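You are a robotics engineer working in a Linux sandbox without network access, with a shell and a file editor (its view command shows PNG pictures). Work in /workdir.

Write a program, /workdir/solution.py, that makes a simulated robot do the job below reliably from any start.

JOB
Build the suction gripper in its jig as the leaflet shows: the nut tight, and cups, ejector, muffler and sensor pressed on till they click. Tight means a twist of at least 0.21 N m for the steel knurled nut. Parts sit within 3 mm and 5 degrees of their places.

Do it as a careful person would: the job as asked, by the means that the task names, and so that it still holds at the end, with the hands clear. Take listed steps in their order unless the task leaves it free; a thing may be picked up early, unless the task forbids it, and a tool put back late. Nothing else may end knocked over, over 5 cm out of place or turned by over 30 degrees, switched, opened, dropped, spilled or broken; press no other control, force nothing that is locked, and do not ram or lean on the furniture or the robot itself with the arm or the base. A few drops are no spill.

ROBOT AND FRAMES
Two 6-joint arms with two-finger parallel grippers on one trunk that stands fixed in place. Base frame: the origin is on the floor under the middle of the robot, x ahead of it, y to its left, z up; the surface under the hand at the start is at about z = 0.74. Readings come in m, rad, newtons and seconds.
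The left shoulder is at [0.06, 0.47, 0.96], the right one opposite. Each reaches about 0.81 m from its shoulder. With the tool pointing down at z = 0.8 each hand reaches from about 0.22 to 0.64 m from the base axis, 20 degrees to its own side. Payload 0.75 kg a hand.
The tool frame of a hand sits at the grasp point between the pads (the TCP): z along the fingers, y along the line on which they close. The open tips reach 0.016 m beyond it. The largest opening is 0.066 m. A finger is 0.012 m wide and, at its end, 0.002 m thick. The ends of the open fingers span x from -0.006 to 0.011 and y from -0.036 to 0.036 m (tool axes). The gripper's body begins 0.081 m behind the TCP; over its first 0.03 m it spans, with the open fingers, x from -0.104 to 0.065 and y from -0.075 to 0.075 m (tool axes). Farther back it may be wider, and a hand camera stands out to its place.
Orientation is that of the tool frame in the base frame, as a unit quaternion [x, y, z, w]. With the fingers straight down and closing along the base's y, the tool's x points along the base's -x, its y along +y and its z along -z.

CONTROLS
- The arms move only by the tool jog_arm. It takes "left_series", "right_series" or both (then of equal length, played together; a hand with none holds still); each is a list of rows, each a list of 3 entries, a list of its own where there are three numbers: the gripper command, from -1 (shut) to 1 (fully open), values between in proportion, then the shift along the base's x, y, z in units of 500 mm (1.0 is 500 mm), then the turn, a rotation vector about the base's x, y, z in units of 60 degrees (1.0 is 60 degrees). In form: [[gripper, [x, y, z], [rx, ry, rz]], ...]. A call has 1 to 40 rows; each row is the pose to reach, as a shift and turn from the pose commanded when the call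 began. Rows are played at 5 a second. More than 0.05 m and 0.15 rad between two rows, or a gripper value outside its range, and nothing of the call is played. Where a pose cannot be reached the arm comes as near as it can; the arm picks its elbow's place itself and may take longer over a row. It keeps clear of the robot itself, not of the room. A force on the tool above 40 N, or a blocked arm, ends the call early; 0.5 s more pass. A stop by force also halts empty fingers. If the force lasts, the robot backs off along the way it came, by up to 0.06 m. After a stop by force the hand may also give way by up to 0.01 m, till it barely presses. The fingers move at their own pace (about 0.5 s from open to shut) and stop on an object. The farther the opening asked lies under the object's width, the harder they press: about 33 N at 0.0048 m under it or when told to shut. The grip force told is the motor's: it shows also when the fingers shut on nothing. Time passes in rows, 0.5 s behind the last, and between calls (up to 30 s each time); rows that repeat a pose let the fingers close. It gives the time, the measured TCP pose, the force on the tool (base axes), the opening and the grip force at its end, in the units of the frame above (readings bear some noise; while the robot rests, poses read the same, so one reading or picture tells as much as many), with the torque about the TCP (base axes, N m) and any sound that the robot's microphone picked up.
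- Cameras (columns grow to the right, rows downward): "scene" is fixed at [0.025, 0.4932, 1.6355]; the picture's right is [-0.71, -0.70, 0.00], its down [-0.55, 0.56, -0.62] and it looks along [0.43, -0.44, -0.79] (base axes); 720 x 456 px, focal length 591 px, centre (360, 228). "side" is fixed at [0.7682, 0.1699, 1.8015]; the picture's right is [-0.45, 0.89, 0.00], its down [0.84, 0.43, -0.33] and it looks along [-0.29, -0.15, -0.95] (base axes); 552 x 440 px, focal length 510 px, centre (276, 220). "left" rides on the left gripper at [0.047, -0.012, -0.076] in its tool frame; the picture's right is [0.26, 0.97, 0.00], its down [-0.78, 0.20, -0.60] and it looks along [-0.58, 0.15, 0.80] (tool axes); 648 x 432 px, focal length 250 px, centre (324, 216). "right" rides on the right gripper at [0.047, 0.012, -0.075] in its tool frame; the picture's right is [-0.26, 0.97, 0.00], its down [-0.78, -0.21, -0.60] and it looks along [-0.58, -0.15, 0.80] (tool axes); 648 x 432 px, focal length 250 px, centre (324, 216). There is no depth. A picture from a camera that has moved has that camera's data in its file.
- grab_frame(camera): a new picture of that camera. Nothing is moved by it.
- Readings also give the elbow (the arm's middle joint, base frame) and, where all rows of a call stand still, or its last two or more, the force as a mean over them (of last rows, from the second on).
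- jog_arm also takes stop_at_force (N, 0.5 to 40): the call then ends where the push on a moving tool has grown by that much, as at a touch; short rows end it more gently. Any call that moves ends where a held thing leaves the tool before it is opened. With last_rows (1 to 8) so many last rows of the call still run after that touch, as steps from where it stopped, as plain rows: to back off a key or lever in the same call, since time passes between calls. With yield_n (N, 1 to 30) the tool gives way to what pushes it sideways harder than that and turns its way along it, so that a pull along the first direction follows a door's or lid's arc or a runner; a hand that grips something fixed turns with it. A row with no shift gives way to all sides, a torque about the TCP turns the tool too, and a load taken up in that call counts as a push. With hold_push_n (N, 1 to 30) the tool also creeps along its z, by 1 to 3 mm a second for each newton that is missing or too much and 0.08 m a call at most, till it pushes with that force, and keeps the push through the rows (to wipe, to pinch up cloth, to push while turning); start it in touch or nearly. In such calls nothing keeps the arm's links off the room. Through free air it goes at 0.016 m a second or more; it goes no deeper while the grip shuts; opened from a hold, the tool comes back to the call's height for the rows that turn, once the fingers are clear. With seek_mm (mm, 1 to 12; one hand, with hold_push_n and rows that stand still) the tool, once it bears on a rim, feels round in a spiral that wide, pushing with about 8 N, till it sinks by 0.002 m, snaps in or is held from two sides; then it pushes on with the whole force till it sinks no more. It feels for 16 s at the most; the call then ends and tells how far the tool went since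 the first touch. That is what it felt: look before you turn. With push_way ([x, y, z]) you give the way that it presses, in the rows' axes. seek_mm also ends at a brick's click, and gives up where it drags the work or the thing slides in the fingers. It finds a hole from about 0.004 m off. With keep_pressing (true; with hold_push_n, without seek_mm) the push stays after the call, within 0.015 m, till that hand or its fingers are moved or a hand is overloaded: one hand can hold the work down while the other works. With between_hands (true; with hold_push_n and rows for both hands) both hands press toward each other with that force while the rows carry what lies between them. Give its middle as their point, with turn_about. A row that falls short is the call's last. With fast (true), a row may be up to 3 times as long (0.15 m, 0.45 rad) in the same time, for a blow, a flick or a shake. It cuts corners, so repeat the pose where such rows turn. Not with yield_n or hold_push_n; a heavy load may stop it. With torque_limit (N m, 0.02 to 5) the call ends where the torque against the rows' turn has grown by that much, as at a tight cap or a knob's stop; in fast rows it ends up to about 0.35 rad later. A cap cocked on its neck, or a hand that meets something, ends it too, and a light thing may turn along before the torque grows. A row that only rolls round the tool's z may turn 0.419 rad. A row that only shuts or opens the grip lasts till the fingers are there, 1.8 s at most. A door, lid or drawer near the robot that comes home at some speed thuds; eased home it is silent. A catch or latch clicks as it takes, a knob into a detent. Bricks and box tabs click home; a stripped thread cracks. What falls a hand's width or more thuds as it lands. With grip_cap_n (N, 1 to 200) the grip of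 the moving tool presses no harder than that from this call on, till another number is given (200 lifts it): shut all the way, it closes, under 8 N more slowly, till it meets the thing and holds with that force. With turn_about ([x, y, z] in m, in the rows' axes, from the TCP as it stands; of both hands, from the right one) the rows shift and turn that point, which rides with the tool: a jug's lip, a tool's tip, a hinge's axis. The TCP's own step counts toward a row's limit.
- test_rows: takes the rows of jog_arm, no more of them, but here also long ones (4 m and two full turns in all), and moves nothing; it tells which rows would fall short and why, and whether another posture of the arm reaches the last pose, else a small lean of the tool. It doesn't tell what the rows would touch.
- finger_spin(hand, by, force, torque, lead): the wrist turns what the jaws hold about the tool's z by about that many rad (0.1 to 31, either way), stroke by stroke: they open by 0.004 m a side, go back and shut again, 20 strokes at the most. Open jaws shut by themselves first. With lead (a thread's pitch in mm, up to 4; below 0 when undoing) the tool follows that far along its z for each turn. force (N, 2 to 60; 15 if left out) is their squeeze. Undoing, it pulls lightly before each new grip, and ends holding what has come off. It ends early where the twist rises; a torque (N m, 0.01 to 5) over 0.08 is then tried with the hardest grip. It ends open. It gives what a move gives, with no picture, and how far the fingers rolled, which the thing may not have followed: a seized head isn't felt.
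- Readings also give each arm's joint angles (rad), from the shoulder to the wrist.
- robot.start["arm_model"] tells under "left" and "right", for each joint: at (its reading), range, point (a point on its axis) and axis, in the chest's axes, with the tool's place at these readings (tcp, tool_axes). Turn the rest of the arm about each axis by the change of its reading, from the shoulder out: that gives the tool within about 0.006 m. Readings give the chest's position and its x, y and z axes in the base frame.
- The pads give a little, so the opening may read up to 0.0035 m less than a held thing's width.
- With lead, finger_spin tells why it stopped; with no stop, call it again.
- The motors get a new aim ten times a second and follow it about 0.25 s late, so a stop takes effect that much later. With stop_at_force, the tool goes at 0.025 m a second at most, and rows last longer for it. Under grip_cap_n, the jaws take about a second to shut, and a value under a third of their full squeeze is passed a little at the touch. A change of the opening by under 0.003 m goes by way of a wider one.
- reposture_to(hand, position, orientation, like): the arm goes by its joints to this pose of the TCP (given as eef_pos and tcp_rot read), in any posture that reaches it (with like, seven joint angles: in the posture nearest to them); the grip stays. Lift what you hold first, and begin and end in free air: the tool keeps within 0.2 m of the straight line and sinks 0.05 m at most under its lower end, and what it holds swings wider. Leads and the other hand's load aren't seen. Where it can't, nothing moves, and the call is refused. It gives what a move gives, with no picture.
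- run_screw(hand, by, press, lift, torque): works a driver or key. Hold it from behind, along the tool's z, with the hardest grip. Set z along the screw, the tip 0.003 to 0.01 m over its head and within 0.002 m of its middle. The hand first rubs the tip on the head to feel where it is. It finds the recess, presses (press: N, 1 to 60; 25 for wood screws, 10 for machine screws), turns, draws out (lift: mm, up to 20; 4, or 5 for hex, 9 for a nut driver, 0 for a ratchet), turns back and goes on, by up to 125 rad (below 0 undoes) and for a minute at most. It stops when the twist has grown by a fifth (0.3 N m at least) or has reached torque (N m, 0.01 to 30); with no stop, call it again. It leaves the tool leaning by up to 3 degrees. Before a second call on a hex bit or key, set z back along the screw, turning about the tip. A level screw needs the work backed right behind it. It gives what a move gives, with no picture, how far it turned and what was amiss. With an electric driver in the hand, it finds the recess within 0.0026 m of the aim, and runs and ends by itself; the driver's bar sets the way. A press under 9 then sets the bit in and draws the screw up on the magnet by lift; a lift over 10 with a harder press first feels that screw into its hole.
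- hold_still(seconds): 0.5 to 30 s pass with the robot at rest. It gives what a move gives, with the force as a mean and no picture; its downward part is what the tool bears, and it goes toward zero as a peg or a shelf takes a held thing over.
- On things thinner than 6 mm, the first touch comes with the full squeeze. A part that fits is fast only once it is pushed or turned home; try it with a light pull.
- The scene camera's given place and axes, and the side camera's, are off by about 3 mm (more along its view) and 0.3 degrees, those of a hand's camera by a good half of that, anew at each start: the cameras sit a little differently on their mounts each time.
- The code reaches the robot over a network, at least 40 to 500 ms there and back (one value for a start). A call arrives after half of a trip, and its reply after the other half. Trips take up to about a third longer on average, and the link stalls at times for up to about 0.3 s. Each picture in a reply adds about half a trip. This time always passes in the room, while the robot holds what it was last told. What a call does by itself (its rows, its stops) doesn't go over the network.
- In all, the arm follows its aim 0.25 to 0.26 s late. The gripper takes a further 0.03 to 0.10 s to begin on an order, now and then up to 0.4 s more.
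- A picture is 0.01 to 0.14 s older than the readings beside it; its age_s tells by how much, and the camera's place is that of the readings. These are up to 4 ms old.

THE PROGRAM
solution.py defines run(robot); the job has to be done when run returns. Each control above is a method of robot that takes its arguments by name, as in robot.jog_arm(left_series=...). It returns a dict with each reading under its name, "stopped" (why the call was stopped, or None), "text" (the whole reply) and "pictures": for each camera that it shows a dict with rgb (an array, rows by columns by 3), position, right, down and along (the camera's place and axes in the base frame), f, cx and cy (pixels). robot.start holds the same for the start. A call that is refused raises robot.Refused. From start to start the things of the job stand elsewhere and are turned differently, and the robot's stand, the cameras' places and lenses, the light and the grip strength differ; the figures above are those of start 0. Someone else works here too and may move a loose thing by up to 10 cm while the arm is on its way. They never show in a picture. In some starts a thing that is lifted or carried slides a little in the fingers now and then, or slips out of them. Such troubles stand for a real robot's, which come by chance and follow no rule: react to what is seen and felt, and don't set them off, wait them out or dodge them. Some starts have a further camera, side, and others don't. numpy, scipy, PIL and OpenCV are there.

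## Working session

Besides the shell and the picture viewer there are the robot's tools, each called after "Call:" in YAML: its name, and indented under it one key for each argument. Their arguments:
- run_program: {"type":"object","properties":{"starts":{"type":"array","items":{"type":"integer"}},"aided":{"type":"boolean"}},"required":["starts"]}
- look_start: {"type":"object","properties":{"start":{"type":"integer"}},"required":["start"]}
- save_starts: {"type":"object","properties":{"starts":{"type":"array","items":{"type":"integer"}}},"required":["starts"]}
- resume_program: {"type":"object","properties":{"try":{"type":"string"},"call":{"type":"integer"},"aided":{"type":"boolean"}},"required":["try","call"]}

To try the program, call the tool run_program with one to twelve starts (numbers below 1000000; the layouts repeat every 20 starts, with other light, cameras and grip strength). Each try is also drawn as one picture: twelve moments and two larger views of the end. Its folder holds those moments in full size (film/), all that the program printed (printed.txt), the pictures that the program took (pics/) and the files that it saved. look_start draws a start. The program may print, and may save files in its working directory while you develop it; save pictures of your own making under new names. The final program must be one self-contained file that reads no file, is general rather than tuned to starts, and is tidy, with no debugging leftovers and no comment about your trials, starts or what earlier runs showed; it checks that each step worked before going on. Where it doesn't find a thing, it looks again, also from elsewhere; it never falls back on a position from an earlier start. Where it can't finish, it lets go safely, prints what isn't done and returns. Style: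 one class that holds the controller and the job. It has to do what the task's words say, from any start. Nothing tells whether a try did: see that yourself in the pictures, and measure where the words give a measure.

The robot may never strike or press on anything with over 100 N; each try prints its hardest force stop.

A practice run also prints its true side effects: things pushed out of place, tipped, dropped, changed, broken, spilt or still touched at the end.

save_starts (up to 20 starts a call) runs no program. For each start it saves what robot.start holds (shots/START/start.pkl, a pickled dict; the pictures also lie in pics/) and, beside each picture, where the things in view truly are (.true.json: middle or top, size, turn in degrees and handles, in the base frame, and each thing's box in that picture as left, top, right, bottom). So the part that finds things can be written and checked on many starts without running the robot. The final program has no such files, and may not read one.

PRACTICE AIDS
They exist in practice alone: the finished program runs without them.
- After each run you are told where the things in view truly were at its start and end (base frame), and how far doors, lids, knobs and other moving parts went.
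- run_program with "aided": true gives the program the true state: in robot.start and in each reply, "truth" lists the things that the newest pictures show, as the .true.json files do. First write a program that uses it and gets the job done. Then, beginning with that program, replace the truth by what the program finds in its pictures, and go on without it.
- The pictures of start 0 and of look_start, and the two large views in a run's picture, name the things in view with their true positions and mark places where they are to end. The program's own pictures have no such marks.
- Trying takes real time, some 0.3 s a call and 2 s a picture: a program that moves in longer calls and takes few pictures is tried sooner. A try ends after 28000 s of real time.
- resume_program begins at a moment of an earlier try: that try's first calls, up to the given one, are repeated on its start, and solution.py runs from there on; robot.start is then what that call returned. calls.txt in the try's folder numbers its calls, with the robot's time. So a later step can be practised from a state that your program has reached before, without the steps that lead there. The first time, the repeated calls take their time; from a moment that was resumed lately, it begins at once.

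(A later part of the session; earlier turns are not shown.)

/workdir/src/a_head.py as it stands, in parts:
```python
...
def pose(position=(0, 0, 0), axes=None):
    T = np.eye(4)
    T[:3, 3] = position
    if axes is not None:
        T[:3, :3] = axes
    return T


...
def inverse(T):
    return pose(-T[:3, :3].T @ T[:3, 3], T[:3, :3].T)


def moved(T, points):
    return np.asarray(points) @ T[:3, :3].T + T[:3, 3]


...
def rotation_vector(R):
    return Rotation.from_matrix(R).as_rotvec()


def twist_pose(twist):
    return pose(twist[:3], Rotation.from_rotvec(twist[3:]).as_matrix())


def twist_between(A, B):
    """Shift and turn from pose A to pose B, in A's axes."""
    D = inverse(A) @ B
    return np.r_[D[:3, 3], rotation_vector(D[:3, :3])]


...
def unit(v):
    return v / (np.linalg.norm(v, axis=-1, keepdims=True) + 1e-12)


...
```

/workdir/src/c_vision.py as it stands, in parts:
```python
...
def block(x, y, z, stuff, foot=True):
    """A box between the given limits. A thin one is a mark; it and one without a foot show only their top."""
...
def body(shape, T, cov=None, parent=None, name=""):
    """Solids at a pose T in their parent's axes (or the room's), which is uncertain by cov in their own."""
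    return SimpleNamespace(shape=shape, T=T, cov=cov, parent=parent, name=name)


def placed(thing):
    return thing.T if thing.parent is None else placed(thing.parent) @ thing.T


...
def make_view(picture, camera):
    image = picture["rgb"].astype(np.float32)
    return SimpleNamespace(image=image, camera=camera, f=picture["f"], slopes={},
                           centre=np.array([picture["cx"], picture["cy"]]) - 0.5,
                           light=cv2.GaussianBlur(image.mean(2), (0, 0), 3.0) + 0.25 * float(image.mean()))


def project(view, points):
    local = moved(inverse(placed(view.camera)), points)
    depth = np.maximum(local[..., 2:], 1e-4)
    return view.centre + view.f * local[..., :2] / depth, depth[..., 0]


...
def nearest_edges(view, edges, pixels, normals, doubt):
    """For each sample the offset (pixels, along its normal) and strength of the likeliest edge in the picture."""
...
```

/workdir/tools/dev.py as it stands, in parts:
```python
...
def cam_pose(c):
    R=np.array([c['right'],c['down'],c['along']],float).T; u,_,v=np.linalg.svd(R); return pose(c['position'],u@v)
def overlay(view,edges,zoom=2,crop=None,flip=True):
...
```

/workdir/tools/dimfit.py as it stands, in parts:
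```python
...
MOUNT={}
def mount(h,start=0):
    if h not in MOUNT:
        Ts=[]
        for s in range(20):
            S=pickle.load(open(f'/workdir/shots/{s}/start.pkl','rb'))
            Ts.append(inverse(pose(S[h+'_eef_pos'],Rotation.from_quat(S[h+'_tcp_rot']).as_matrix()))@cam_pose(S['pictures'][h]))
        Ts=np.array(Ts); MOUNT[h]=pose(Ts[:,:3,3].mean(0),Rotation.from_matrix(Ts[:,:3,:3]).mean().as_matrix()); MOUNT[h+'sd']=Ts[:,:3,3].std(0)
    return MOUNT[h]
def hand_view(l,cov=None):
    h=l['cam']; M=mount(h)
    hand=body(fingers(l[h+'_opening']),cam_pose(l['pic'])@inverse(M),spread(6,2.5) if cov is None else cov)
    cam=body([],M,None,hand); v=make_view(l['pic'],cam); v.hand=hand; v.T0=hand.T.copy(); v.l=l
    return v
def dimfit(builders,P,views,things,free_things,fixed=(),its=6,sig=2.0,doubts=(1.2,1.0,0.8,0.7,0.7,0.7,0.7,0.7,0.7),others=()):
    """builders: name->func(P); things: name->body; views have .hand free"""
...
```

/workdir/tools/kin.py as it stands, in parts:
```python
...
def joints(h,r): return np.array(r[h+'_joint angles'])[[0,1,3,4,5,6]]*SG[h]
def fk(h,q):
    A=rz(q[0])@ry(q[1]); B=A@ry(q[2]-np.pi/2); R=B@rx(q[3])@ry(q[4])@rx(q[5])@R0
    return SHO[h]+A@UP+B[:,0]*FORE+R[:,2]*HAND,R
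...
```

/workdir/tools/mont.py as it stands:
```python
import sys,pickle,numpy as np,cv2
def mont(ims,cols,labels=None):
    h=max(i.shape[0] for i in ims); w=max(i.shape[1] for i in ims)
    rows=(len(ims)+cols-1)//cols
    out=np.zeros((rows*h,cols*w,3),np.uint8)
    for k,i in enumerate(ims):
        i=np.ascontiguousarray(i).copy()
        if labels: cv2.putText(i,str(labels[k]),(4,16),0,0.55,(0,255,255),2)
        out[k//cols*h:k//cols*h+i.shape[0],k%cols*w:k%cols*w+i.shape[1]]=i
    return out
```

```bash
cd /workdir && cat > /tmp/an.py <<'E'
exec(open('/workdir/tools/dimfit.py').read())
L=pickle.load(open('runs/005_start0/log.pkl','rb'))
out=[]
for i in (2,3,4,5,8,7):
    v=hand_view(L[i]); p=project(v,np.array([[.415,-.173,.76]]))[0][0]; eye=placed(v.camera)[:3,3]; d=eye-[.415,-.173,.74]
    print(i,np.degrees(np.arctan2(d[2],np.hypot(*d[:2]))),np.linalg.norm(d))
    out.append(overlay(v,[],2.6,(p,200,170)))
cv2.imwrite('v/a.png',mont(out,3))
# stiffness
import kin
rows={}
for s in (0,1):
  R=pickle.load(open(f'runs/006_start{s}/rec.pkl','rb'))
  for h in('left','right'):
    X=[];Y=[]
    for hh,tag,qc,r in R:
        if hh!=h: continue
        q=kin.joints(h,r); p,Rm=kin.fk(h,q); J=np.zeros((6,6))
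        for j in range(6):
            dq=q.copy();dq[j]+=1e-5;p2,R2=kin.fk(h,dq);J[:3,j]=(p2-p)/1e-5;J[3:,j]=rotation_vector(R2@Rm.T)/1e-5
        Y.append(J.T@np.r_[r[h+'_force'],r[h+'_moment']]);X.append(q-qc)
    X=np.array(X);Y=np.array(Y)
    print(s,h,'K',[round(np.polyfit(X[:,j],Y[:,j],1)[0],1) for j in range(6)],'corr',[round(np.corrcoef(X[:,j],Y[:,j])[0,1],2) for j in range(6)],'tau range',Y.min(0),Y.max(0))
E
python3 /tmp/an.py
```

```text
2 72.61202956925395 0.17132921525530895
3 55.985710582464726 0.13922097543114695
4 57.294403565121904 0.1498589336676329
5 64.05334799117881 0.1584738779736269
8 32.016476772560125 0.17881289103417572
7 34.96493427448718 0.14779915426009715
0 left K [np.float64(70.4), np.float64(-13.8), np.float64(371.6), np.float64(15.2), np.float64(471.1), np.float64(5.3)] corr [np.float64(0.51), np.float64(-0.26), np.float64(0.83), np.float64(0.35), np.float64(0.69), np.float64(0.45)] tau range [-0.792 -2.158 -5.227 -0.294 -3.712 -0.116] [0.917 2.521 5.637 0.307 3.711 0.12 ]
0 right K [np.float64(43.9), np.float64(-3.8), np.float64(345.6), np.float64(27.1), np.float64(292.9), np.float64(10.4)] corr [np.float64(0.29), np.float64(-0.07), np.float64(0.73), np.float64(0.6), np.float64(0.57), np.float64(0.62)] tau range [-0.702 -2.349 -5.383 -0.284 -4.263 -0.123] [0.895 3.88  5.614 0.282 3.717 0.113]
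1 left K [np.float64(90.1), np.float64(-1.5), np.float64(433.2), np.float64(28.2), np.float64(393.3), np.float64(6.0)] corr [np.float64(0.64), np.float64(-0.03), np.float64(0.68), np.float64(0.7), np.float64(0.86), np.float64(0.31)] tau range [-0.742 -1.413 -4.95  -0.341 -3.616 -0.151] [0.943 2.886 5.132 0.42  3.32  0.126]
1 right K [np.float64(47.4), np.float64(-12.4), np.float64(342.0), np.float64(22.5), np.float64(298.4), np.float64(7.7)] corr [np.float64(0.35), np.float64(-0.25), np.float64(0.77), np.float64(0.61), np.float64(0.59), np.float64(0.41)] tau range [-0.641 -1.801 -5.283 -0.324 -4.077 -0.115] [0.918 2.673 5.672 0.37  3.673 0.133]
```

View /workdir/v/a.png

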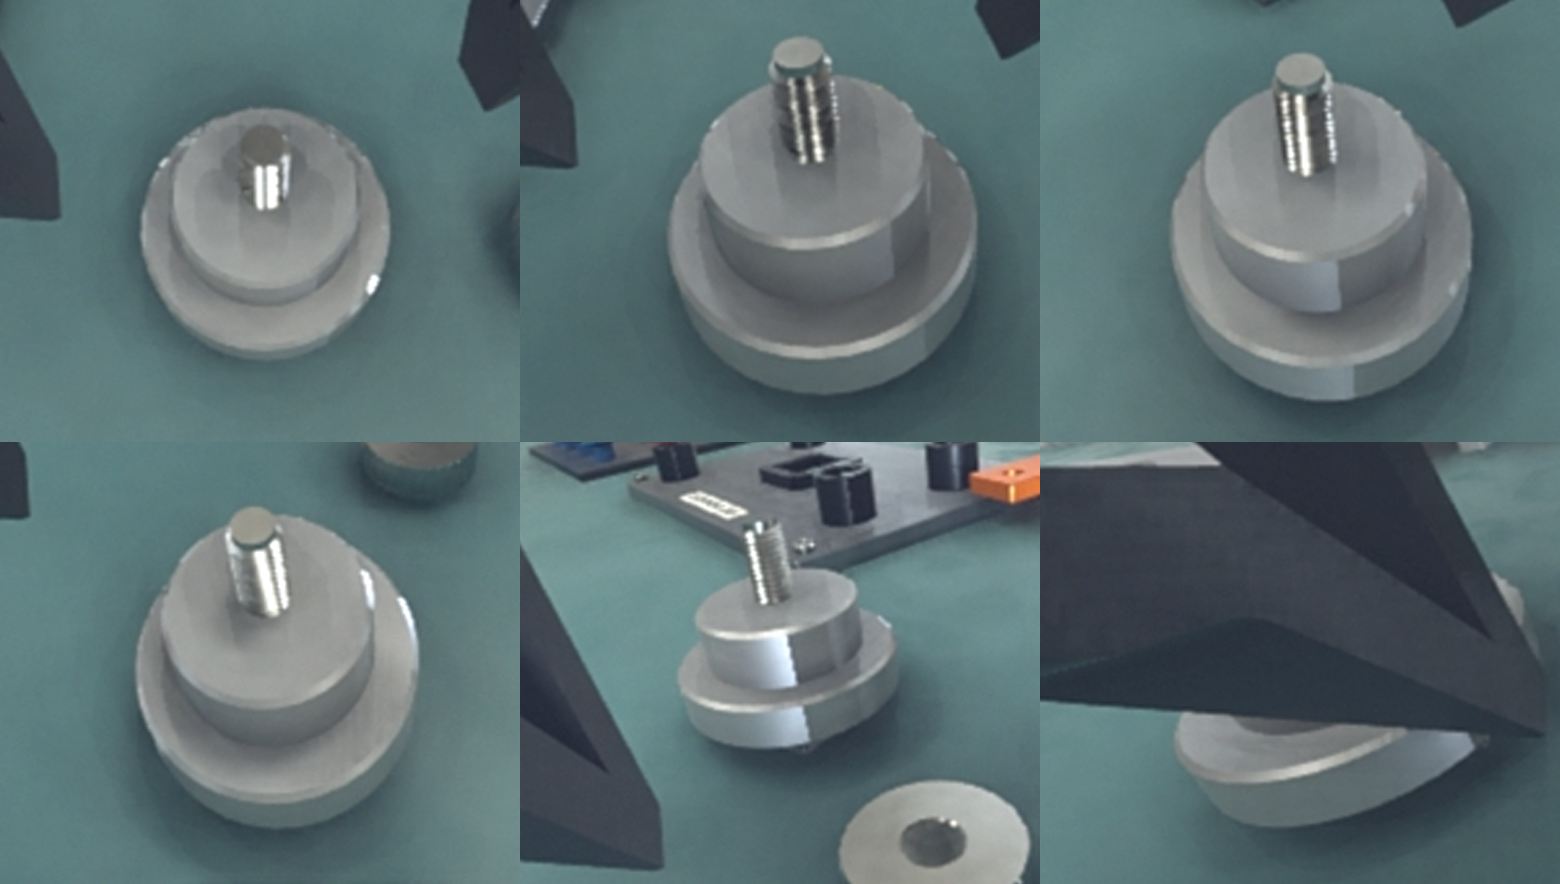

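```bash
cd /workdir && cat > /tmp/an.py <<'E'
exec(open('/workdir/tools/dimfit.py').read())
out=[]
for h in('left','right'):
  for s in (0,3,7,11):
    S=pickle.load(open(f'shots/{s}/start.pkl','rb')); l=dict(S,cam=h,pic=S['pictures'][h]); v=hand_view(l)
    M=inverse(pose(S[h+'_eef_pos'],Rotation.from_quat(S[h+'_tcp_rot']).as_matrix()))@cam_pose(S['pictures'][h])
    print(h,s,v.f,v.centre,twist_between(mount(h),M)/([MM]*3+[DEG]*3))
    im=overlay(v,[],0.8,flip=False).copy()
    for part in v.hand.shape:
        for p in project(v,moved(v.hand.T,part.corners))[0]: cv2.circle(im,tuple((p*0.8).astype(int)),2,(0,0,255),-1)
    out.append(im[::-1,::-1])
L=pickle.load(open('runs/007_start12/log.pkl','rb'))
print([(l['cam'],l[l['cam']+'_opening']) for l in L])
for l in [L[i] for i in (0,2,4,len(L)-1)]:
    v=hand_view(l); im=overlay(v,[],0.8,flip=False).copy()
    for part in v.hand.shape:
        for p in project(v,moved(v.hand.T,part.corners))[0]: cv2.circle(im,tuple((p*0.8).astype(int)),2,(0,0,255),-1)
    out.append(im[::-1,::-1])
cv2.imwrite('v/a.png',mont(out,3)); print(mount('left'),mount('right'),MOUNT)
E
python3 /tmp/an.py; cat tools/fing.py
```

```text
left 0 250.3 [323.5 215.5] [ 0.007 -0.242 -0.115 -0.086 -0.044  0.068]
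left 3 250.3 [323.5 215.5] [-0.289  0.076  0.066 -0.068  0.01   0.064]
left 7 250.3 [323.5 215.5] [ 0.114 -0.083 -0.021 -0.067 -0.055 -0.018]
left 11 250.3 [323.5 215.5] [-0.041  0.37  -0.578  0.084  0.026  0.041]
right 0 250.3 [323.5 215.5] [ 0.627  0.684  0.627 -0.074 -0.011  0.073]
right 3 250.3 [323.5 215.5] [ 0.671 -0.631 -0.261  0.049 -0.008  0.131]
right 7 250.3 [323.5 215.5] [-1.303  0.19  -0.113 -0.016  0.06   0.039]
right 11 250.3 [323.5 215.5] [-0.655  0.323  0.246  0.108 -0.019 -0.002]
[('left', 0.0658), ('left', 0.0532), ('left', 0.0397), ('left', 0.0302), ('left', 0.0198), ('left', 0.0101), ('left', 0.0), ('right', 0.0659), ('right', 0.0528), ('right', 0.0402), ('right', 0.0299), ('right', 0.02), ('right', 0.01), ('right', 0.0), ('left', 0.0659), ('left', 0.0659), ('left', 0.0659)]
[[ 0.256 -0.776 -0.576  0.047]
 [ 0.967  0.205  0.153 -0.012]
 [-0.001 -0.596  0.803 -0.075]
 [ 0.     0.     0.     1.   ]] [[-0.257 -0.776 -0.577  0.047]
 [ 0.967 -0.206 -0.153  0.013]
 [ 0.    -0.597  0.802 -0.075]
 [ 0.     0.     0.     1.   ]] {'left': array([[ 0.256, -0.776, -0.576,  0.047],
       [ 0.967,  0.205,  0.153, -0.012],
       [-0.001, -0.596,  0.803, -0.075],
       [ 0.   ,  0.   ,  0.   ,  1.   ]]), 'leftsd': array([0., 0., 0.]), 'right': array([[-0.257, -0.776, -0.577,  0.047],
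       [ 0.967, -0.206, -0.153,  0.013],
       [ 0.   , -0.597,  0.802, -0.075],
       [ 0.   ,  0.   ,  0.   ,  1.   ]]), 'rightsd': array([0.001, 0.001, 0.   ])}
exec(open('/workdir/tools/dev.py').read())
from scipy import ndimage as ni
L=pickle.load(open('runs/007_start12/log.pkl','rb'))[:14]
S=pickle.load(open('shots/12/start.pkl','rb'))
G=[]
for l in L:
    a=cv2.GaussianBlur(l['pic']['rgb'].astype(np.float32),(0,0),0.6)
    g=((a[...,1]-a[...,0])/(a.mean(2)+10)>0.13)|(a.mean(2)>np.percentile(a.mean(2)[:100],50)*1.45)
    g[:85]=True
    lab,n=ni.label(g); G.append(lab==lab[2,324])
D=[]
for i,l in enumerate(L):
    h=l['cam']; k=i//7*7
    ever=np.any(G[k:k+7],0)
    care=np.ones((432,648),bool); care[:, :]=ever; care[85:330,200:450]=True
    if h=='left': care[250:,180:340]&=G[i][250:,180:340]
    else: care[250:,330:520]&=G[i][250:,330:520]
    H=pose(S[h+'_eef_pos'],Rotation.from_quat(S[h+'_tcp_rot']).as_matrix())
    C=inverse(H)@cam_pose(S['pictures'][h])
    W=care*1.0; W[110:230,220:430]*=10
    D.append((C,l[h+'_opening']*500,~G[i],W,h))
x=np.array([[-2,1,16],[7,1,16],[-2,2,16],[7,2,16],[-25,7,-65],[22,7,-65],[-30,22,-60],[27,24,-58],
 [28,7,-49],[28,26,-49],[33,7,-55],[33,26,-55],[34,7,-62],[34,26,-62],[25,7,-77],[25,26,-77],[-24,8,-55],[-24,28,-55],[-22,8,-77],[-22,30,-77],[18,7,-46],[18,26,-46]],float)
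x=np.r_[x.ravel(),np.zeros(6)]
def draw(x,d):
    C,o,_,_,h=d; m=np.zeros((432,648),np.uint8); V=x[:-6].reshape(-1,3); off=x[-6:-3] if h=='left' else x[-3:]
    for s in(1,-1):
        for part in (V[:8],V[8:]):
            P=moved(inverse(C),((part+[0,o,0])*[1,s,1]-off)*MM); z=np.maximum(P[:,2:],0.002)
            px=np.clip(250.3*P[:,:2]/z+[323.5,215.5],-3000,3000)
            cv2.fillConvexPoly(m,cv2.convexHull((px*16).astype(np.int32)),1,8,4)
    return m>0
def cost(x):
    return sum((d[3]*(draw(x,d)^d[2])).sum() for d in D)+30*np.sum(x[-6:]**2)+0.5*np.sum((x-x0)**2)
x0=x.copy();c=cost(x)
rng=np.random.default_rng(0)
n=len(x)//3
for it in range(24000):
    y=x.copy(); sg=rng.choice([0.2,0.6,2.0])
    r=rng.random()
    if r<0.6:
        k=rng.integers(n); y[3*k:3*k+3]+=rng.normal(0,sg,3)
    elif r<0.85:
        k=rng.integers(n-2)//2*2; d=rng.normal(0,sg,3); y[3*k:3*k+3]+=d; y[3*k+3:3*k+6]+=d
    else:
        d=rng.normal(0,sg/2,3); y[:12]+=np.tile(d,4); y[-6:]+=np.tile(d*[1,0,1],2)*rng.integers(2)
    cy=cost(y)
    if cy<c: x,c=y,cy
    if it%4000==0: print(c)
x=x.round(1)
print(x[:-6].reshape(-1,3).tolist(),x[-6:])
ims=[]
for i in(0,3,5,7,10,12):
    im=np.clip(L[i]['pic']['rgb'][...,::-1]*1.6,0,255).astype(np.uint8).copy();m=draw(x,D[i]);im[m^ni.binary_erosion(m)]=(0,0,255);ims.append(im[60:])
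cv2.imwrite('v/a.png',mont(ims,2))
```

View /workdir/v/a.png

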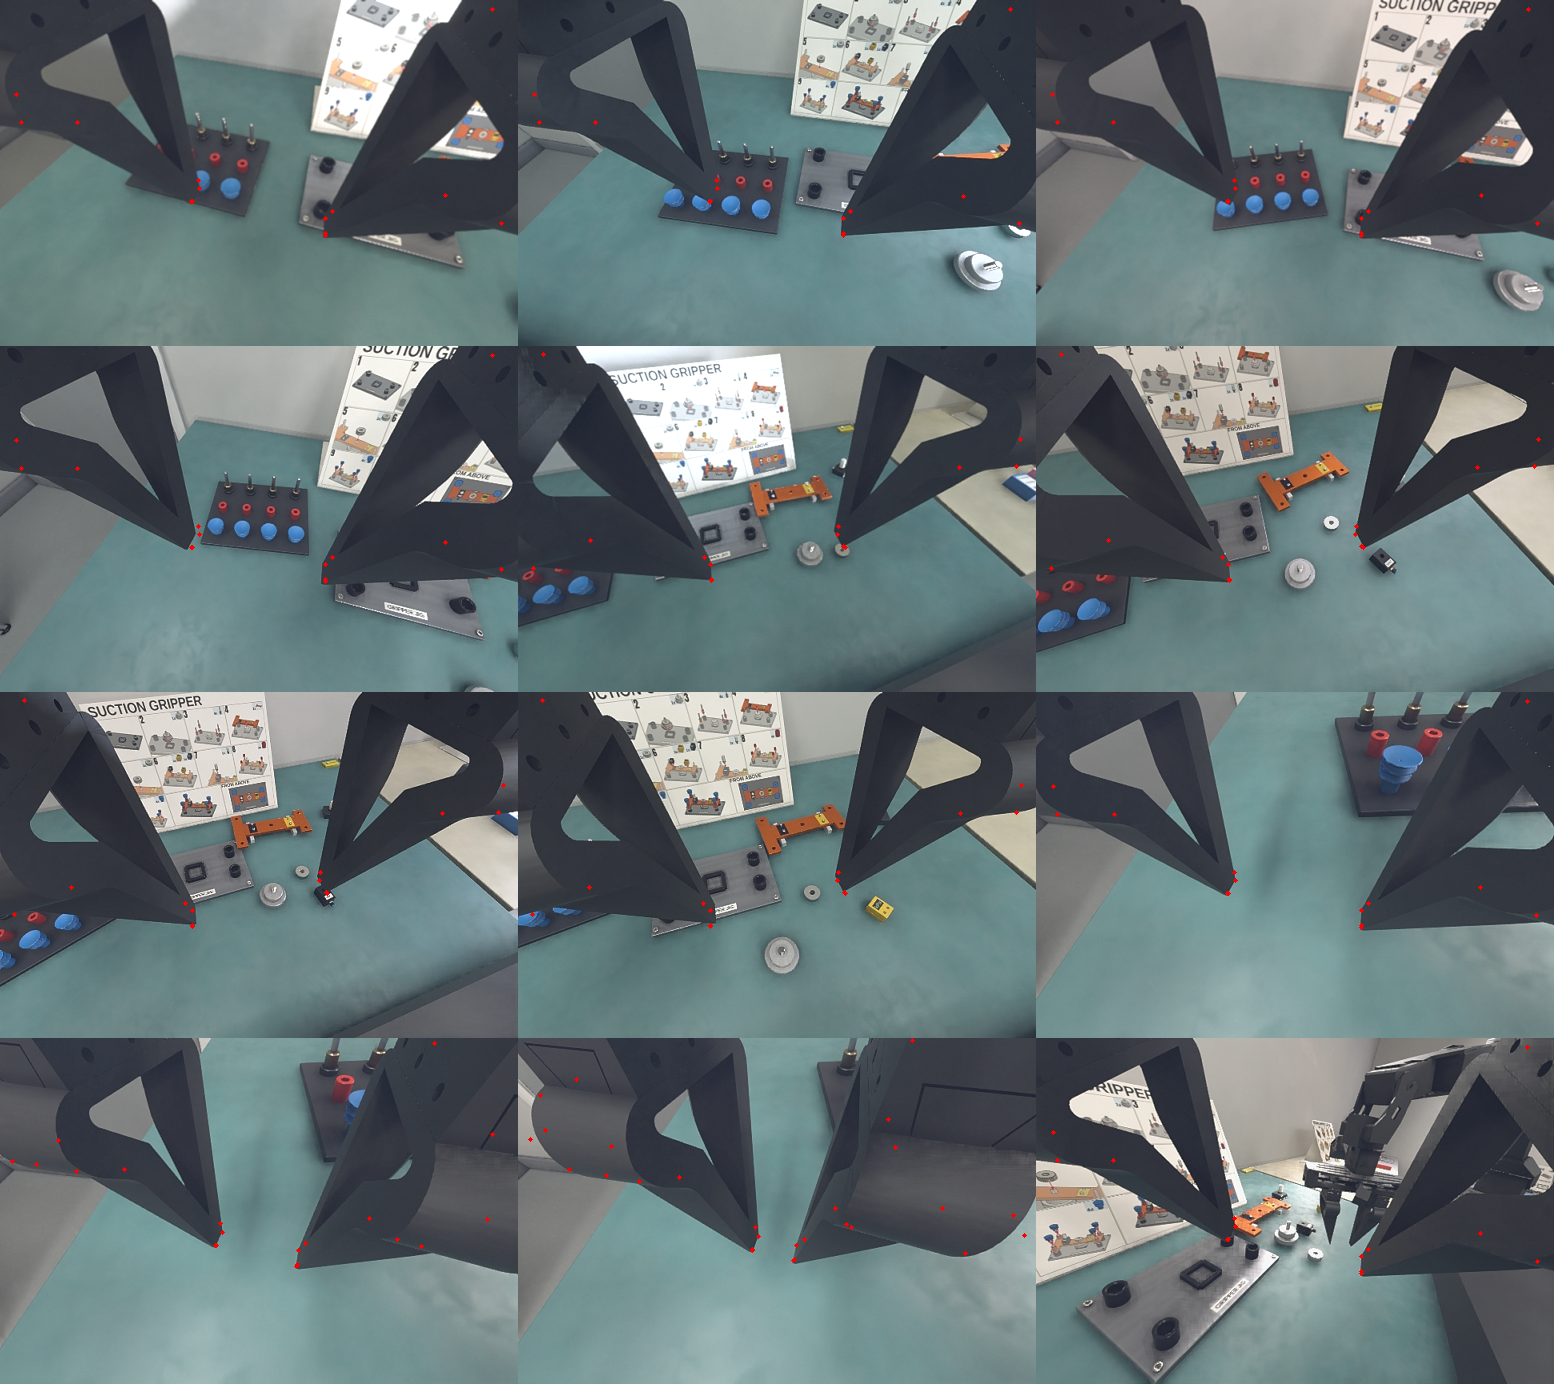

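```bash
cd /workdir && cat > tools/fit_tip.py <<'E'
exec(open('/workdir/tools/dimfit.py').read())
from scipy.optimize import least_squares
L=pickle.load(open('runs/007_start12/log.pkl','rb'))[:14]
L5=pickle.load(open('runs/005_start0/log.pkl','rb'))[51:62]
items=[(l,(12,l['cam'])) for l in L if l[l['cam']+'_opening']>0.025]+[(l,(0,l['cam'])) for l in L5 if l[l['cam']+'_opening']>0.025]
for s in range(20):
    S=pickle.load(open(f'shots/{s}/start.pkl','rb'))
    for h in('left','right'): items.append((dict(S,cam=h,pic=S['pictures'][h]),(s,h)))
keys=sorted({k for _,k in items})
# tip near-outer, tip near-inner, tip far-inner ; base (z=-20) near-outer, far-inner
X=np.array([[8.6,1.0,15.5],[8.4,0.4,15.6],[0,0.4,15.6],[17,16,-20],[-12.5,3.8,-20]],float)
X0=X.copy()
def samples(X,o):
    out=[]
    for side in(1,-1):
        C=(X+[0,o/2e-3,0])*[1,side,1]*MM
        for a,b,n in((C[0],C[3],24),(C[2],C[4],24),(C[1],C[2],6)):
            t=((np.arange(n)+.7)/(n+.4))[:,None]; out.append((a+(b-a)*t,np.tile(b-a,(n,1))))
    return np.vstack([o[0] for o in out]),np.vstack([o[1] for o in out])
def proj(h,d,P):
    M=mount(h)@twist_pose(np.r_[0,0,0,d[3:]*DEG]); M[:3,3]+=d[:3]*MM; l=moved(inverse(M),P); return 250.3*l[:,:2]/l[:,2:]+[323.5,215.5]
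D={k:np.zeros(6) for k in keys}
V=[make_view(l['pic'],None) for l,_ in items]
for it,doubt in enumerate((5,4,3,2,1.5,1,1,.8,.8)):
    obs=[]
    for (l,k),v in zip(items,V):
        h=k[1];o=l[h+'_opening'];P,S=samples(X,o);px=proj(h,D[k],P);n=unit(proj(h,D[k],P+.01*S)-px)[:,::-1]*[1,-1]
        cen=proj(h,D[k],np.array([(np.array([3,o/2e-3+5,-8])*[1,s,1])*MM for s in(1,-1)]))[np.repeat([0,1],54)]
        n*=np.sign(np.sum((px-cen)*n,1))[:,None]
        e=SimpleNamespace(filter=np.tile(unit(np.array([.3,1,1.])),(len(px),1)),signed=np.ones(len(px),bool))
        off,st=nearest_edges(v,e,px,n,np.full(len(px),doubt+.6))
        w=st**2/(st**2+.08**2)/(1+(off/doubt)**2)
        obs.append((px+n*off[:,None],n,np.sqrt(w)))
    def res(x):
        XX=x[:15].reshape(5,3);r=[(XX-X0).ravel()*np.array([.3,.3,.5]*3+[.2,.2,50]*2)]
        for i,k in enumerate(keys): r.append(x[15+6*i:21+6*i]/[1.7,1.7,1.7,.17,.17,.17])
        for (l,k),(t,n,w) in zip(items,obs):
            i=keys.index(k); r.append(np.sum((proj(k[1],x[15+6*i:21+6*i],samples(XX,l[k[1]+'_opening'])[0])-t)*n,1)*w/.8)
        return np.concatenate(r)
    x=np.r_[X.ravel(),np.concatenate([D[k] for k in keys])]
    r=res(x); J=np.zeros((len(r),len(x)))
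    for j in range(15): y=x.copy();y[j]+=1e-3;J[:,j]=(res(y)-r)/1e-3
    own=np.r_[np.full(15,-1),np.repeat(np.arange(len(keys)),6),np.repeat([keys.index(k) for _,k in items],108)]
    for j in range(6):
        y=x.copy();y[15+j::6]+=1e-3;d=(res(y)-r)/1e-3
        for i in range(len(keys)): J[own==i,15+6*i+j]=d[own==i]
    x-=np.linalg.lstsq(J,r,rcond=None)[0]; X=x[:15].reshape(5,3)
    for i,k in enumerate(keys): D[k]=x[15+6*i:21+6*i]
    print(np.sqrt(np.mean(res(x)**2)))
print(X.round(2)); A=np.array([D[k] for k in keys]); print(A[0::2].mean(0),A[1::2].mean(0),A.std(0)); print(A[:6],D[12,'left'],D[12,'right'])
out=[]
for i in (0,3,4,7,8,20,25,30):
    l,k=items[i]; v=V[i]; im=overlay(v,[],2,flip=False).copy()
    for p in proj(k[1],D[k],samples(X,l[k[1]+'_opening'])[0]): cv2.circle(im,tuple(((p+.5)*32-8).astype(int)),12,(0,0,255),-1,cv2.LINE_AA,4)
    out.append(im[220:620,260:1040][::-1,::-1])
cv2.imwrite('v/a.png',mont(out,2))
E
time python3 tools/fit_tip.py
```

```text
1.3546437276440833
0.8965919082570432
0.6150507135795317
0.4128733744875931
0.3367041974965408
0.28556387338002703
0.2839833254421147
0.2672172502356666
0.2664936894841621
[[  8.58   2.52  15.73]
 [  8.36  -0.02  16.19]
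 [ -1.07  -0.15  15.94]
 [ 15.92  17.48 -20.  ]
 [-13.98   3.4  -20.  ]]
[-0.132  0.439 -0.604 -0.012  0.037 -0.065] [ 0.162 -0.297  0.557  0.01  -0.011 -0.015] [1.261 0.973 1.885 0.05  0.075 0.197]
[[-0.603 -0.063 -0.312  0.008  0.013  0.021]
 [ 1.206 -0.243 -0.103  0.027 -0.044  0.104]
 [-0.389  1.536 -1.349 -0.097  0.049  0.006]
 [ 0.975 -0.898  0.103  0.005 -0.084  0.182]
 [-1.599  0.791 -0.942 -0.082  0.052 -0.055]
 [ 2.029 -0.407 -2.133 -0.04  -0.011 -0.057]] [-1.2    0.086  1.196 -0.01   0.118 -0.212] [-0.036  1.542 -0.209  0.162 -0.045  0.315]
real	0m2.970s
user	0m3.885s
sys	0m0.422s
```

View /workdir/v/a.png

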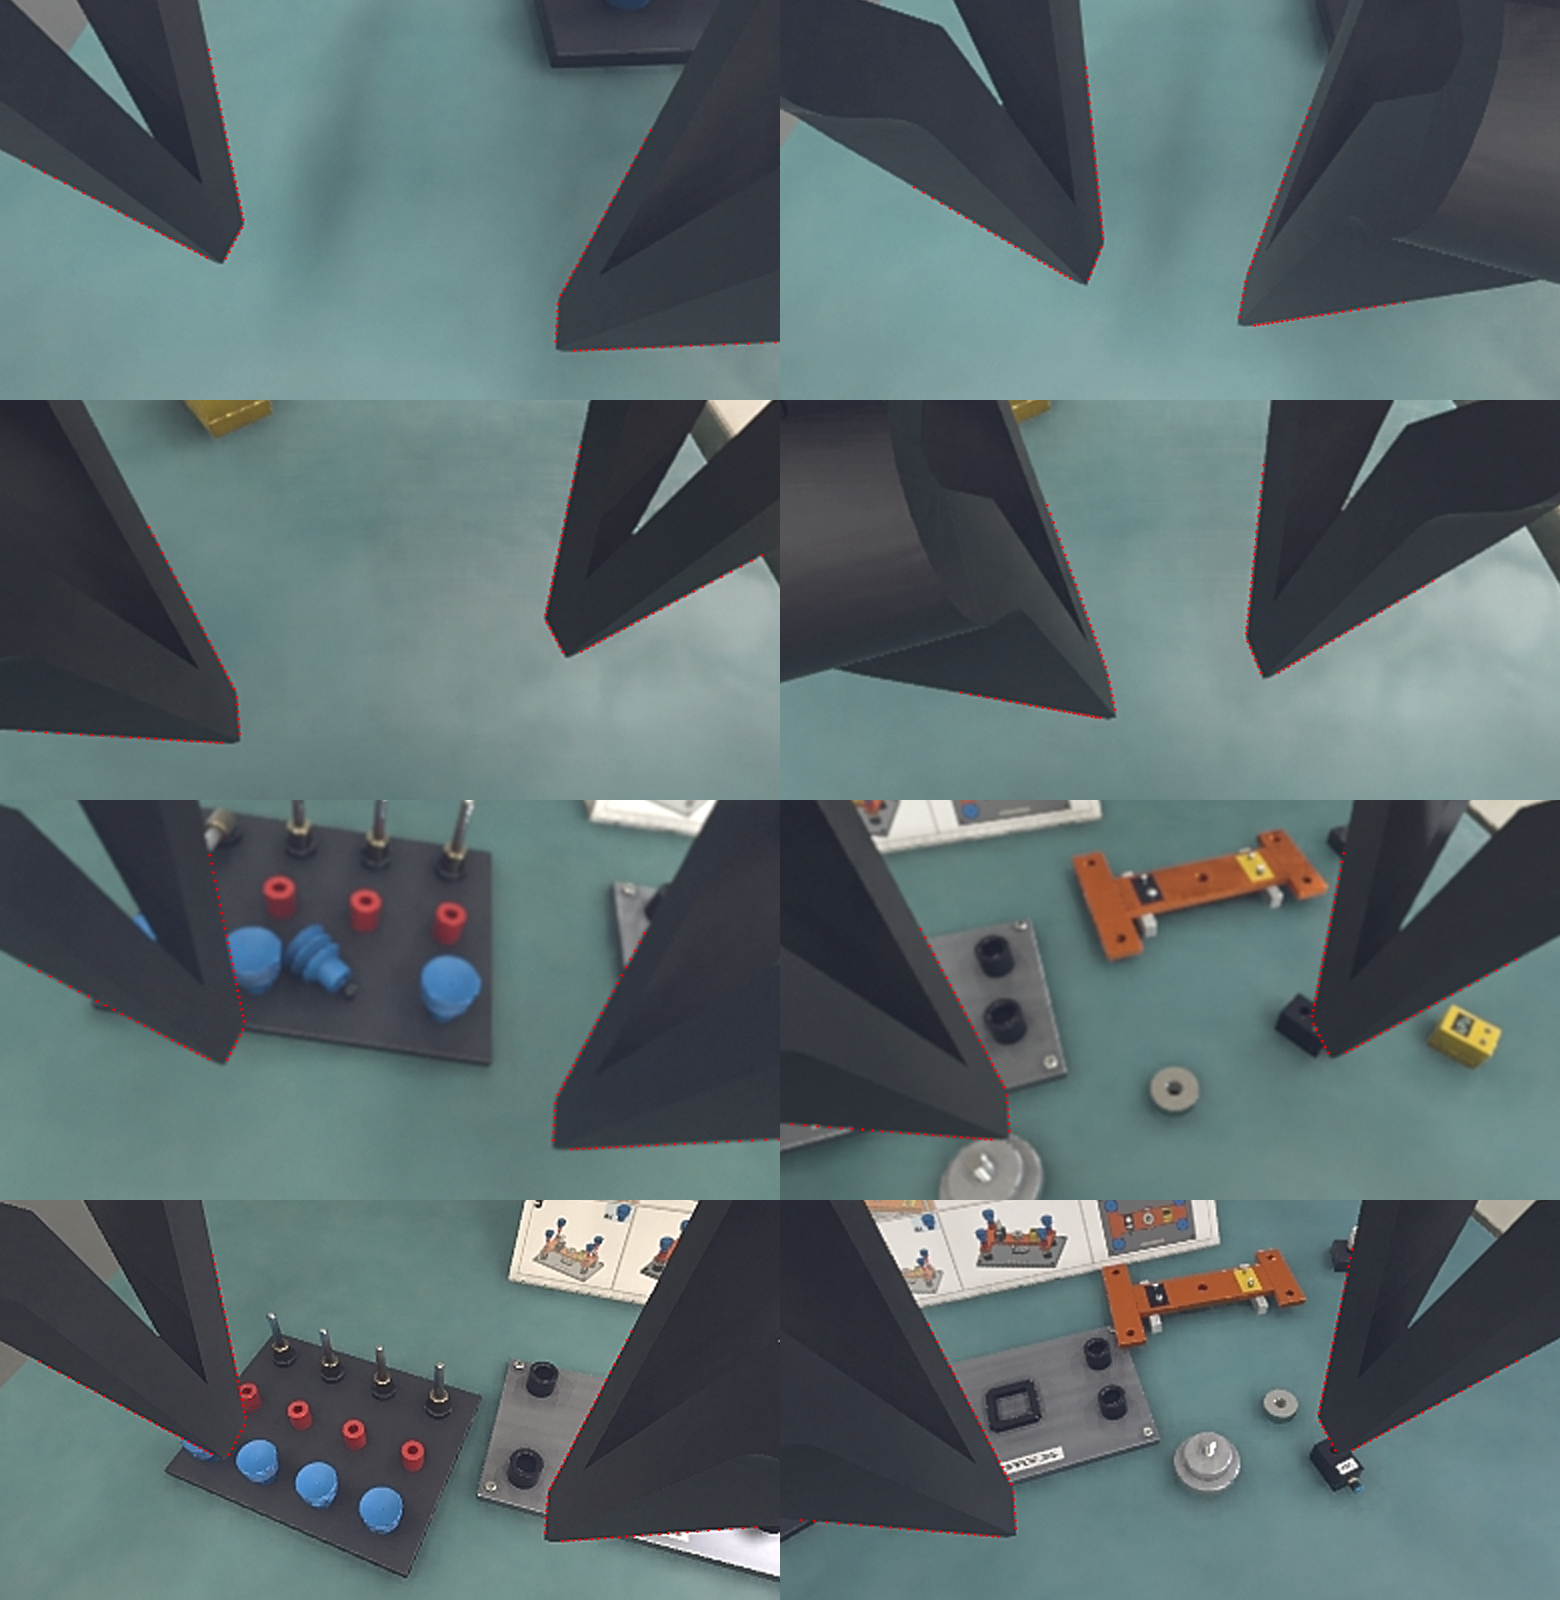

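```bash
cd /workdir
python3 - <<'E'
import sys,pickle,cv2,numpy as np
sys.path.insert(0,'tools')
from mont import mont
out=[]
for s in range(20):
    S=pickle.load(open(f'shots/{s}/start.pkl','rb')); p=S['pictures']['scene']
    print(s,p['rgb'].shape,np.round(p['position'],2),p['f'],'side' in S['pictures'] and np.round(S['pictures']['side']['position'],2),np.round(S['left_eef_pos'],2),np.round(S['right_eef_pos'],2),S['chest position'])
    out.append(cv2.resize(p['rgb'][...,::-1],(400,260),interpolation=cv2.INTER_AREA))
cv2.imwrite('v/a.png',mont(out,4,list(range(20))))
E
```

```text
0 (456, 720, 3) [0.02 0.49 1.64] 591.3 [0.77 0.17 1.8 ] [0.37 0.2  0.98] [ 0.28 -0.06  1.08] [0.0, -0.0001, 0.96]
1 (456, 720, 3) [0.13 0.72 1.99] 626.4 [0.62 0.35 2.19] [0.37 0.2  1.  ] [ 0.33 -0.12  1.02] [0.0, 0.0, 0.96]
2 (456, 720, 3) [0.29 0.59 1.68] 513.0 [0.76 0.2  2.18] [0.38 0.28 1.03] [ 0.34 -0.11  0.99] [-0.0001, 0.0, 0.9602]
3 (456, 720, 3) [0.11 0.39 1.65] 528.9 [ 0.28 -0.3   1.77] [0.32 0.15 1.02] [ 0.33 -0.12  1.05] [0.0001, 0.0, 0.9601]
4 (456, 720, 3) [0.08 0.94 1.82] 626.4 [0.51 0.08 1.9 ] [0.3  0.18 1.09] [ 0.34 -0.1   1.03] [0.0001, -0.0001, 0.9599]
5 (456, 720, 3) [0.32 0.71 1.49] 547.4 [ 0.25 -0.24  1.78] [0.32 0.16 1.05] [ 0.29 -0.05  1.07] [0.0, 0.0, 0.96]
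6 (456, 720, 3) [0.07 0.74 1.36] 598.8 [0.23 0.21 1.8 ] [0.31 0.17 1.07] [ 0.28 -0.07  1.06] [-0.0001, 0.0002, 0.9601]
7 (456, 720, 3) [-0.02  0.77  1.86] 626.4 [0.51 0.03 1.85] [0.36 0.22 1.05] [ 0.28 -0.05  1.07] [-0.0001, 0.0001, 0.9599]
8 (456, 720, 3) [ 0.03 -0.38  1.66] 557.0 [0.81 0.09 2.14] [0.4  0.27 1.03] [ 0.34 -0.1   1.03] [0.0, 0.0002, 0.96]
9 (456, 720, 3) [0.44 0.69 1.56] 483.7 [0.25 0.09 1.82] [0.31 0.17 1.06] [ 0.33 -0.12  1.05] [-0.0001, 0.0001, 0.96]
10 (456, 720, 3) [0.07 0.54 1.63] 624.9 [ 0.15 -0.39  2.13] [0.35 0.23 1.06] [ 0.34 -0.1   0.99] [0.0001, -0.0001, 0.96]
11 (456, 720, 3) [ 0.28 -0.73  1.49] 508.0 [0.26 0.01 1.85] [0.39 0.28 1.06] [ 0.35 -0.06  1.03] [0.0001, 0.0002, 0.9599]
12 (456, 720, 3) [ 0.13 -0.42  1.67] 460.1 [0.15 0.21 1.78] [0.31 0.16 1.08] [ 0.33 -0.12  1.01] [-0.0002, -0.0001, 0.9601]
13 (456, 720, 3) [0.27 0.79 1.47] 626.4 [0.3  0.01 1.85] [0.41 0.33 1.03] [ 0.35 -0.03  1.  ] [-0.0, -0.0002, 0.96]
14 (456, 720, 3) [0.3  0.71 1.41] 522.8 [0.72 0.1  1.77] [0.32 0.16 1.04] [ 0.35 -0.07  1.02] [0.0001, 0.0001, 0.96]
15 (456, 720, 3) [0.79 1.05 1.64] 626.4 [ 0.23 -0.14  1.84] [0.43 0.23 1.  ] [ 0.34 -0.08  1.02] [0.0, -0.0001, 0.9601]
16 (456, 720, 3) [0.11 0.68 1.94] 626.4 [0.61 0.09 1.82] [0.35 0.22 1.03] [ 0.28 -0.09  1.08] [-0.0002, 0.0002, 0.9601]
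17 (456, 720, 3) [0.25 0.8  1.9 ] 626.4 [0.78 0.35 2.1 ] [0.36 0.21 1.02] [ 0.28 -0.07  1.06] [0.0002, 0.0001, 0.96]
18 (456, 720, 3) [0.27 0.8  1.39] 529.0 [0.29 0.16 1.83] [0.36 0.21 1.04] [ 0.34 -0.09  1.02] [0.0001, -0.0001, 0.96]
19 (456, 720, 3) [0.25 0.72 1.42] 521.8 [0.66 0.02 1.8 ] [0.36 0.21 1.05] [ 0.33 -0.12  1.  ] [0.0001, -0.0001, 0.9599]
```

View /workdir/v/a.png

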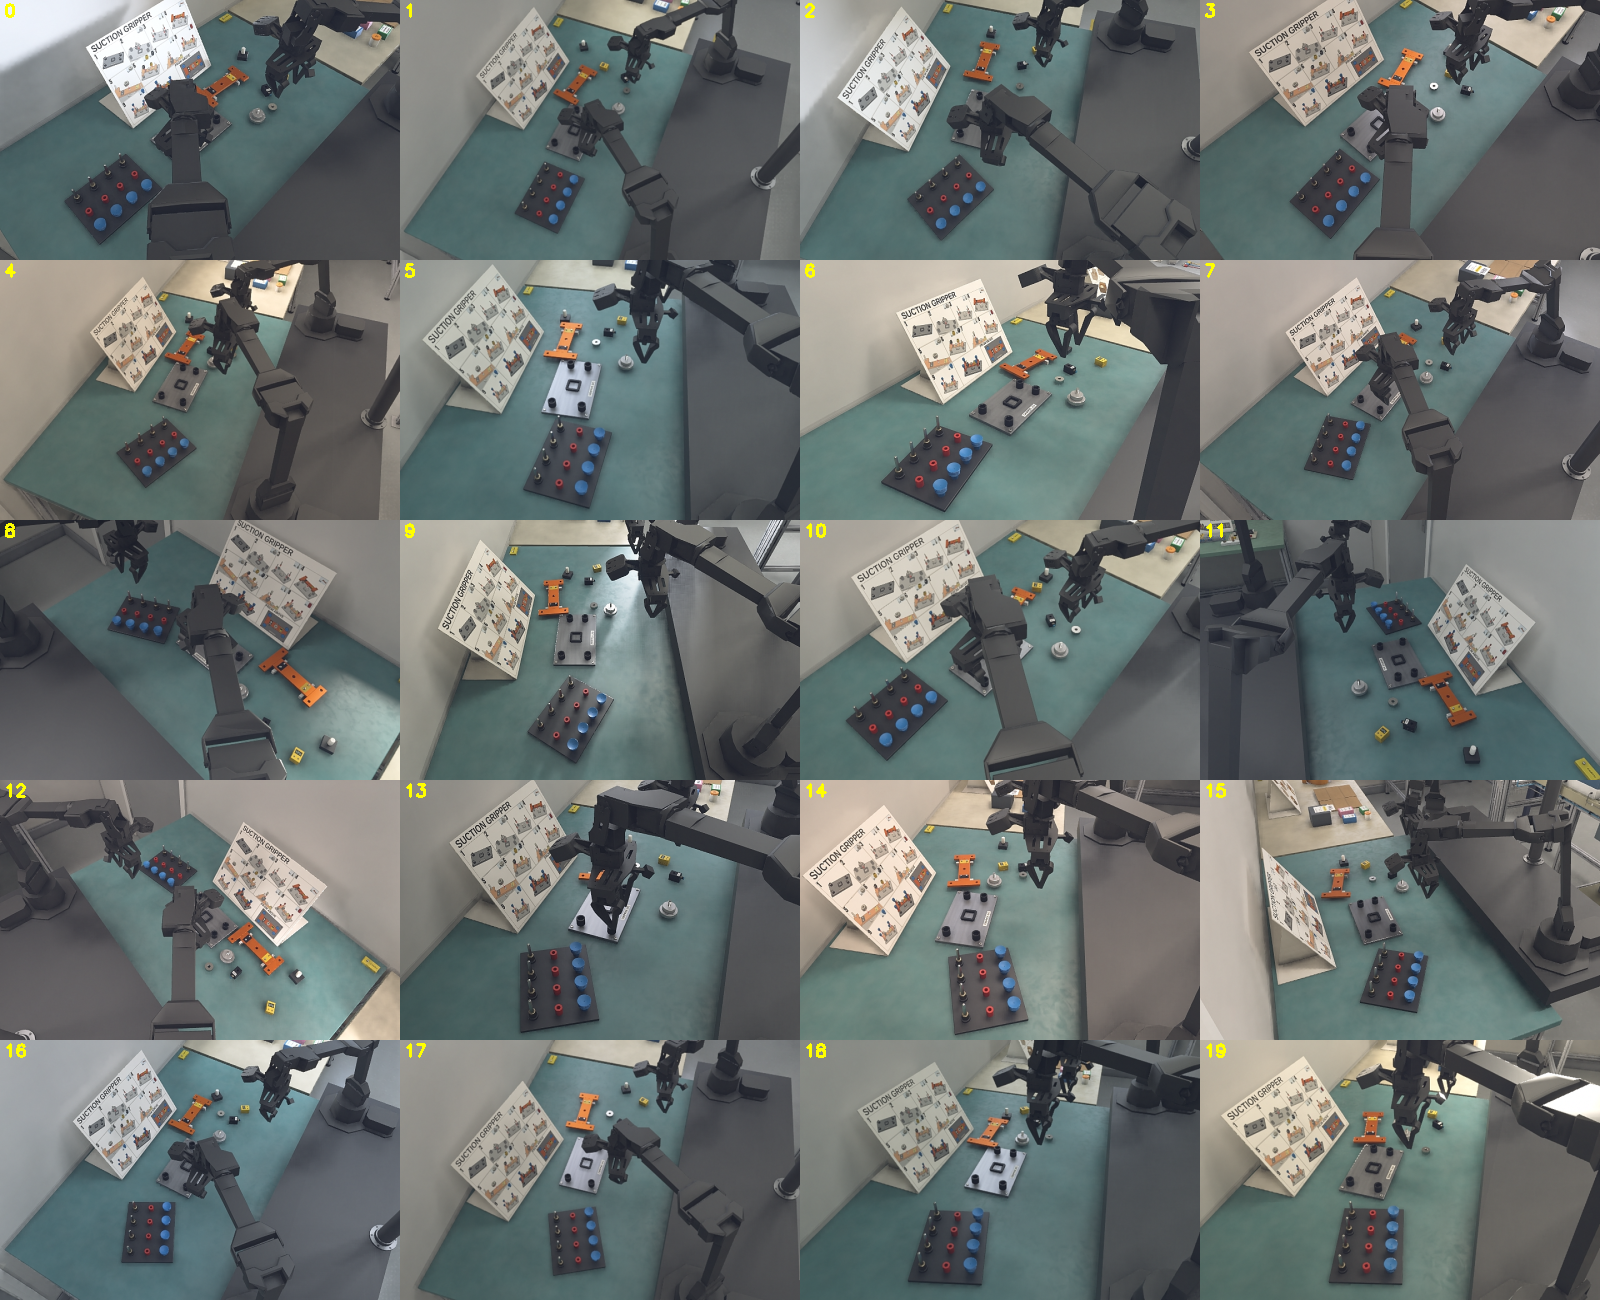

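```bash
cd /workdir && cat > /tmp/an.py <<'E'
exec(open('/workdir/tools/dimfit.py').read())
out=[]
HB=[block((-30,32),(-75,75),(-111,-76),'black'),block((35,65),(-28,28),(-100,-72),'black'),block((-104,-30),(-25,25),(-125,-78),'black'),block((-35,35),(-35,35),(-200,-111),'black')]
def wire(im,v,T,parts,z,col):
    for part in parts:
        c=(project(v,moved(T,part.corners))[0]+.5)*z
        for a,b in [(k,(k+1)%4) for k in range(4)]+[(4+k,4+(k+1)%4) for k in range(4)]+[(k,k+4) for k in range(4)]:
            cv2.line(im,tuple(c[a].astype(int)),tuple(c[b].astype(int)),col,1,cv2.LINE_AA)
for s,h in ((9,'right'),(14,'right'),(11,'left'),(12,'left'),(5,'right'),(15,'left')):
    S=pickle.load(open(f'shots/{s}/start.pkl','rb')); v=make_view(S['pictures']['scene'],body([],cam_pose(S['pictures']['scene'])))
    T=pose(S[h+'_eef_pos'],Rotation.from_quat(S[h+'_tcp_rot']).as_matrix())
    im=cv2.resize((255*(v.image/255)**.6).astype(np.uint8)[...,::-1],None,fx=2.6,fy=2.6,interpolation=cv2.INTER_CUBIC)
    wire(im,v,T,HB,2.6,(0,0,255))
    c=(project(v,moved(T,np.array([[-.01,0,-.08]])))[0][0]*2.6).astype(int);x0=np.clip(c[0]-260,0,im.shape[1]-520);y0=np.clip(c[1]-200,0,im.shape[0]-400)
    out.append(im[y0:y0+400,x0:x0+520])
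for s in (15,11,1):
    S=pickle.load(open(f'shots/{s}/start.pkl','rb')); v=make_view(S['pictures']['scene'],body([],cam_pose(S['pictures']['scene'])))
    im=cv2.resize((255*(v.image/255)**.6).astype(np.uint8)[...,::-1],None,fx=.72,fy=.72,interpolation=cv2.INTER_AREA)
    wire(im,v,np.eye(4),[block((-200,220),(-600,600),(790,833),'black')],.72,(0,0,255)); out.append(im)
cv2.imwrite('v/a.png',mont(out,3))
S=pickle.load(open(f'shots/0/start.pkl','rb')); print([j['range'] for j in S['arm_model']['left']['joints']] if 'joints' in S['arm_model']['left'] else S['arm_model']['left'])
E
python3 /tmp/an.py
```

```text
{'at': [0.71908, 0.19722, 0.00017, 1.57115, 0.00314, 1.38771, 0.71716], 'range': [[-3.05433, 3.05433], [-1.81514, 1.22173], [0.0, 0.0], [0.03491, 3.10669], [-3.05433, 3.05433], [-1.8326, 2.19911], [-3.05433, 3.05433]], 'point': [[0.06, 0.47, -0.048], [0.06, 0.47, 0.0], [0.06, 0.47, 0.0], [0.1482, 0.3928, 0.2825], [0.2957, 0.2637, 0.2433], [0.3695, 0.1991, 0.2237], [0.3682, 0.1998, 0.1189]], 'axis': [[0.0, 0.0, -1.0], [0.6586, 0.7525, 0.0], [0.0, 0.0, 0.0], [0.6586, 0.7525, 0.0], [-0.7378, 0.6458, 0.1962], [0.6581, 0.7529, -0.0032], [0.013, -0.0071, 0.9999]], 'slides': [False, False, False, False, False, False, False], 'tcp': [0.367, 0.2005, 0.0239], 'tool_axes': [[-0.9999, 0.0005, 0.0122], [0.0006, 1.0, 0.0071], [-0.0122, 0.0071, -0.9999]]}
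```

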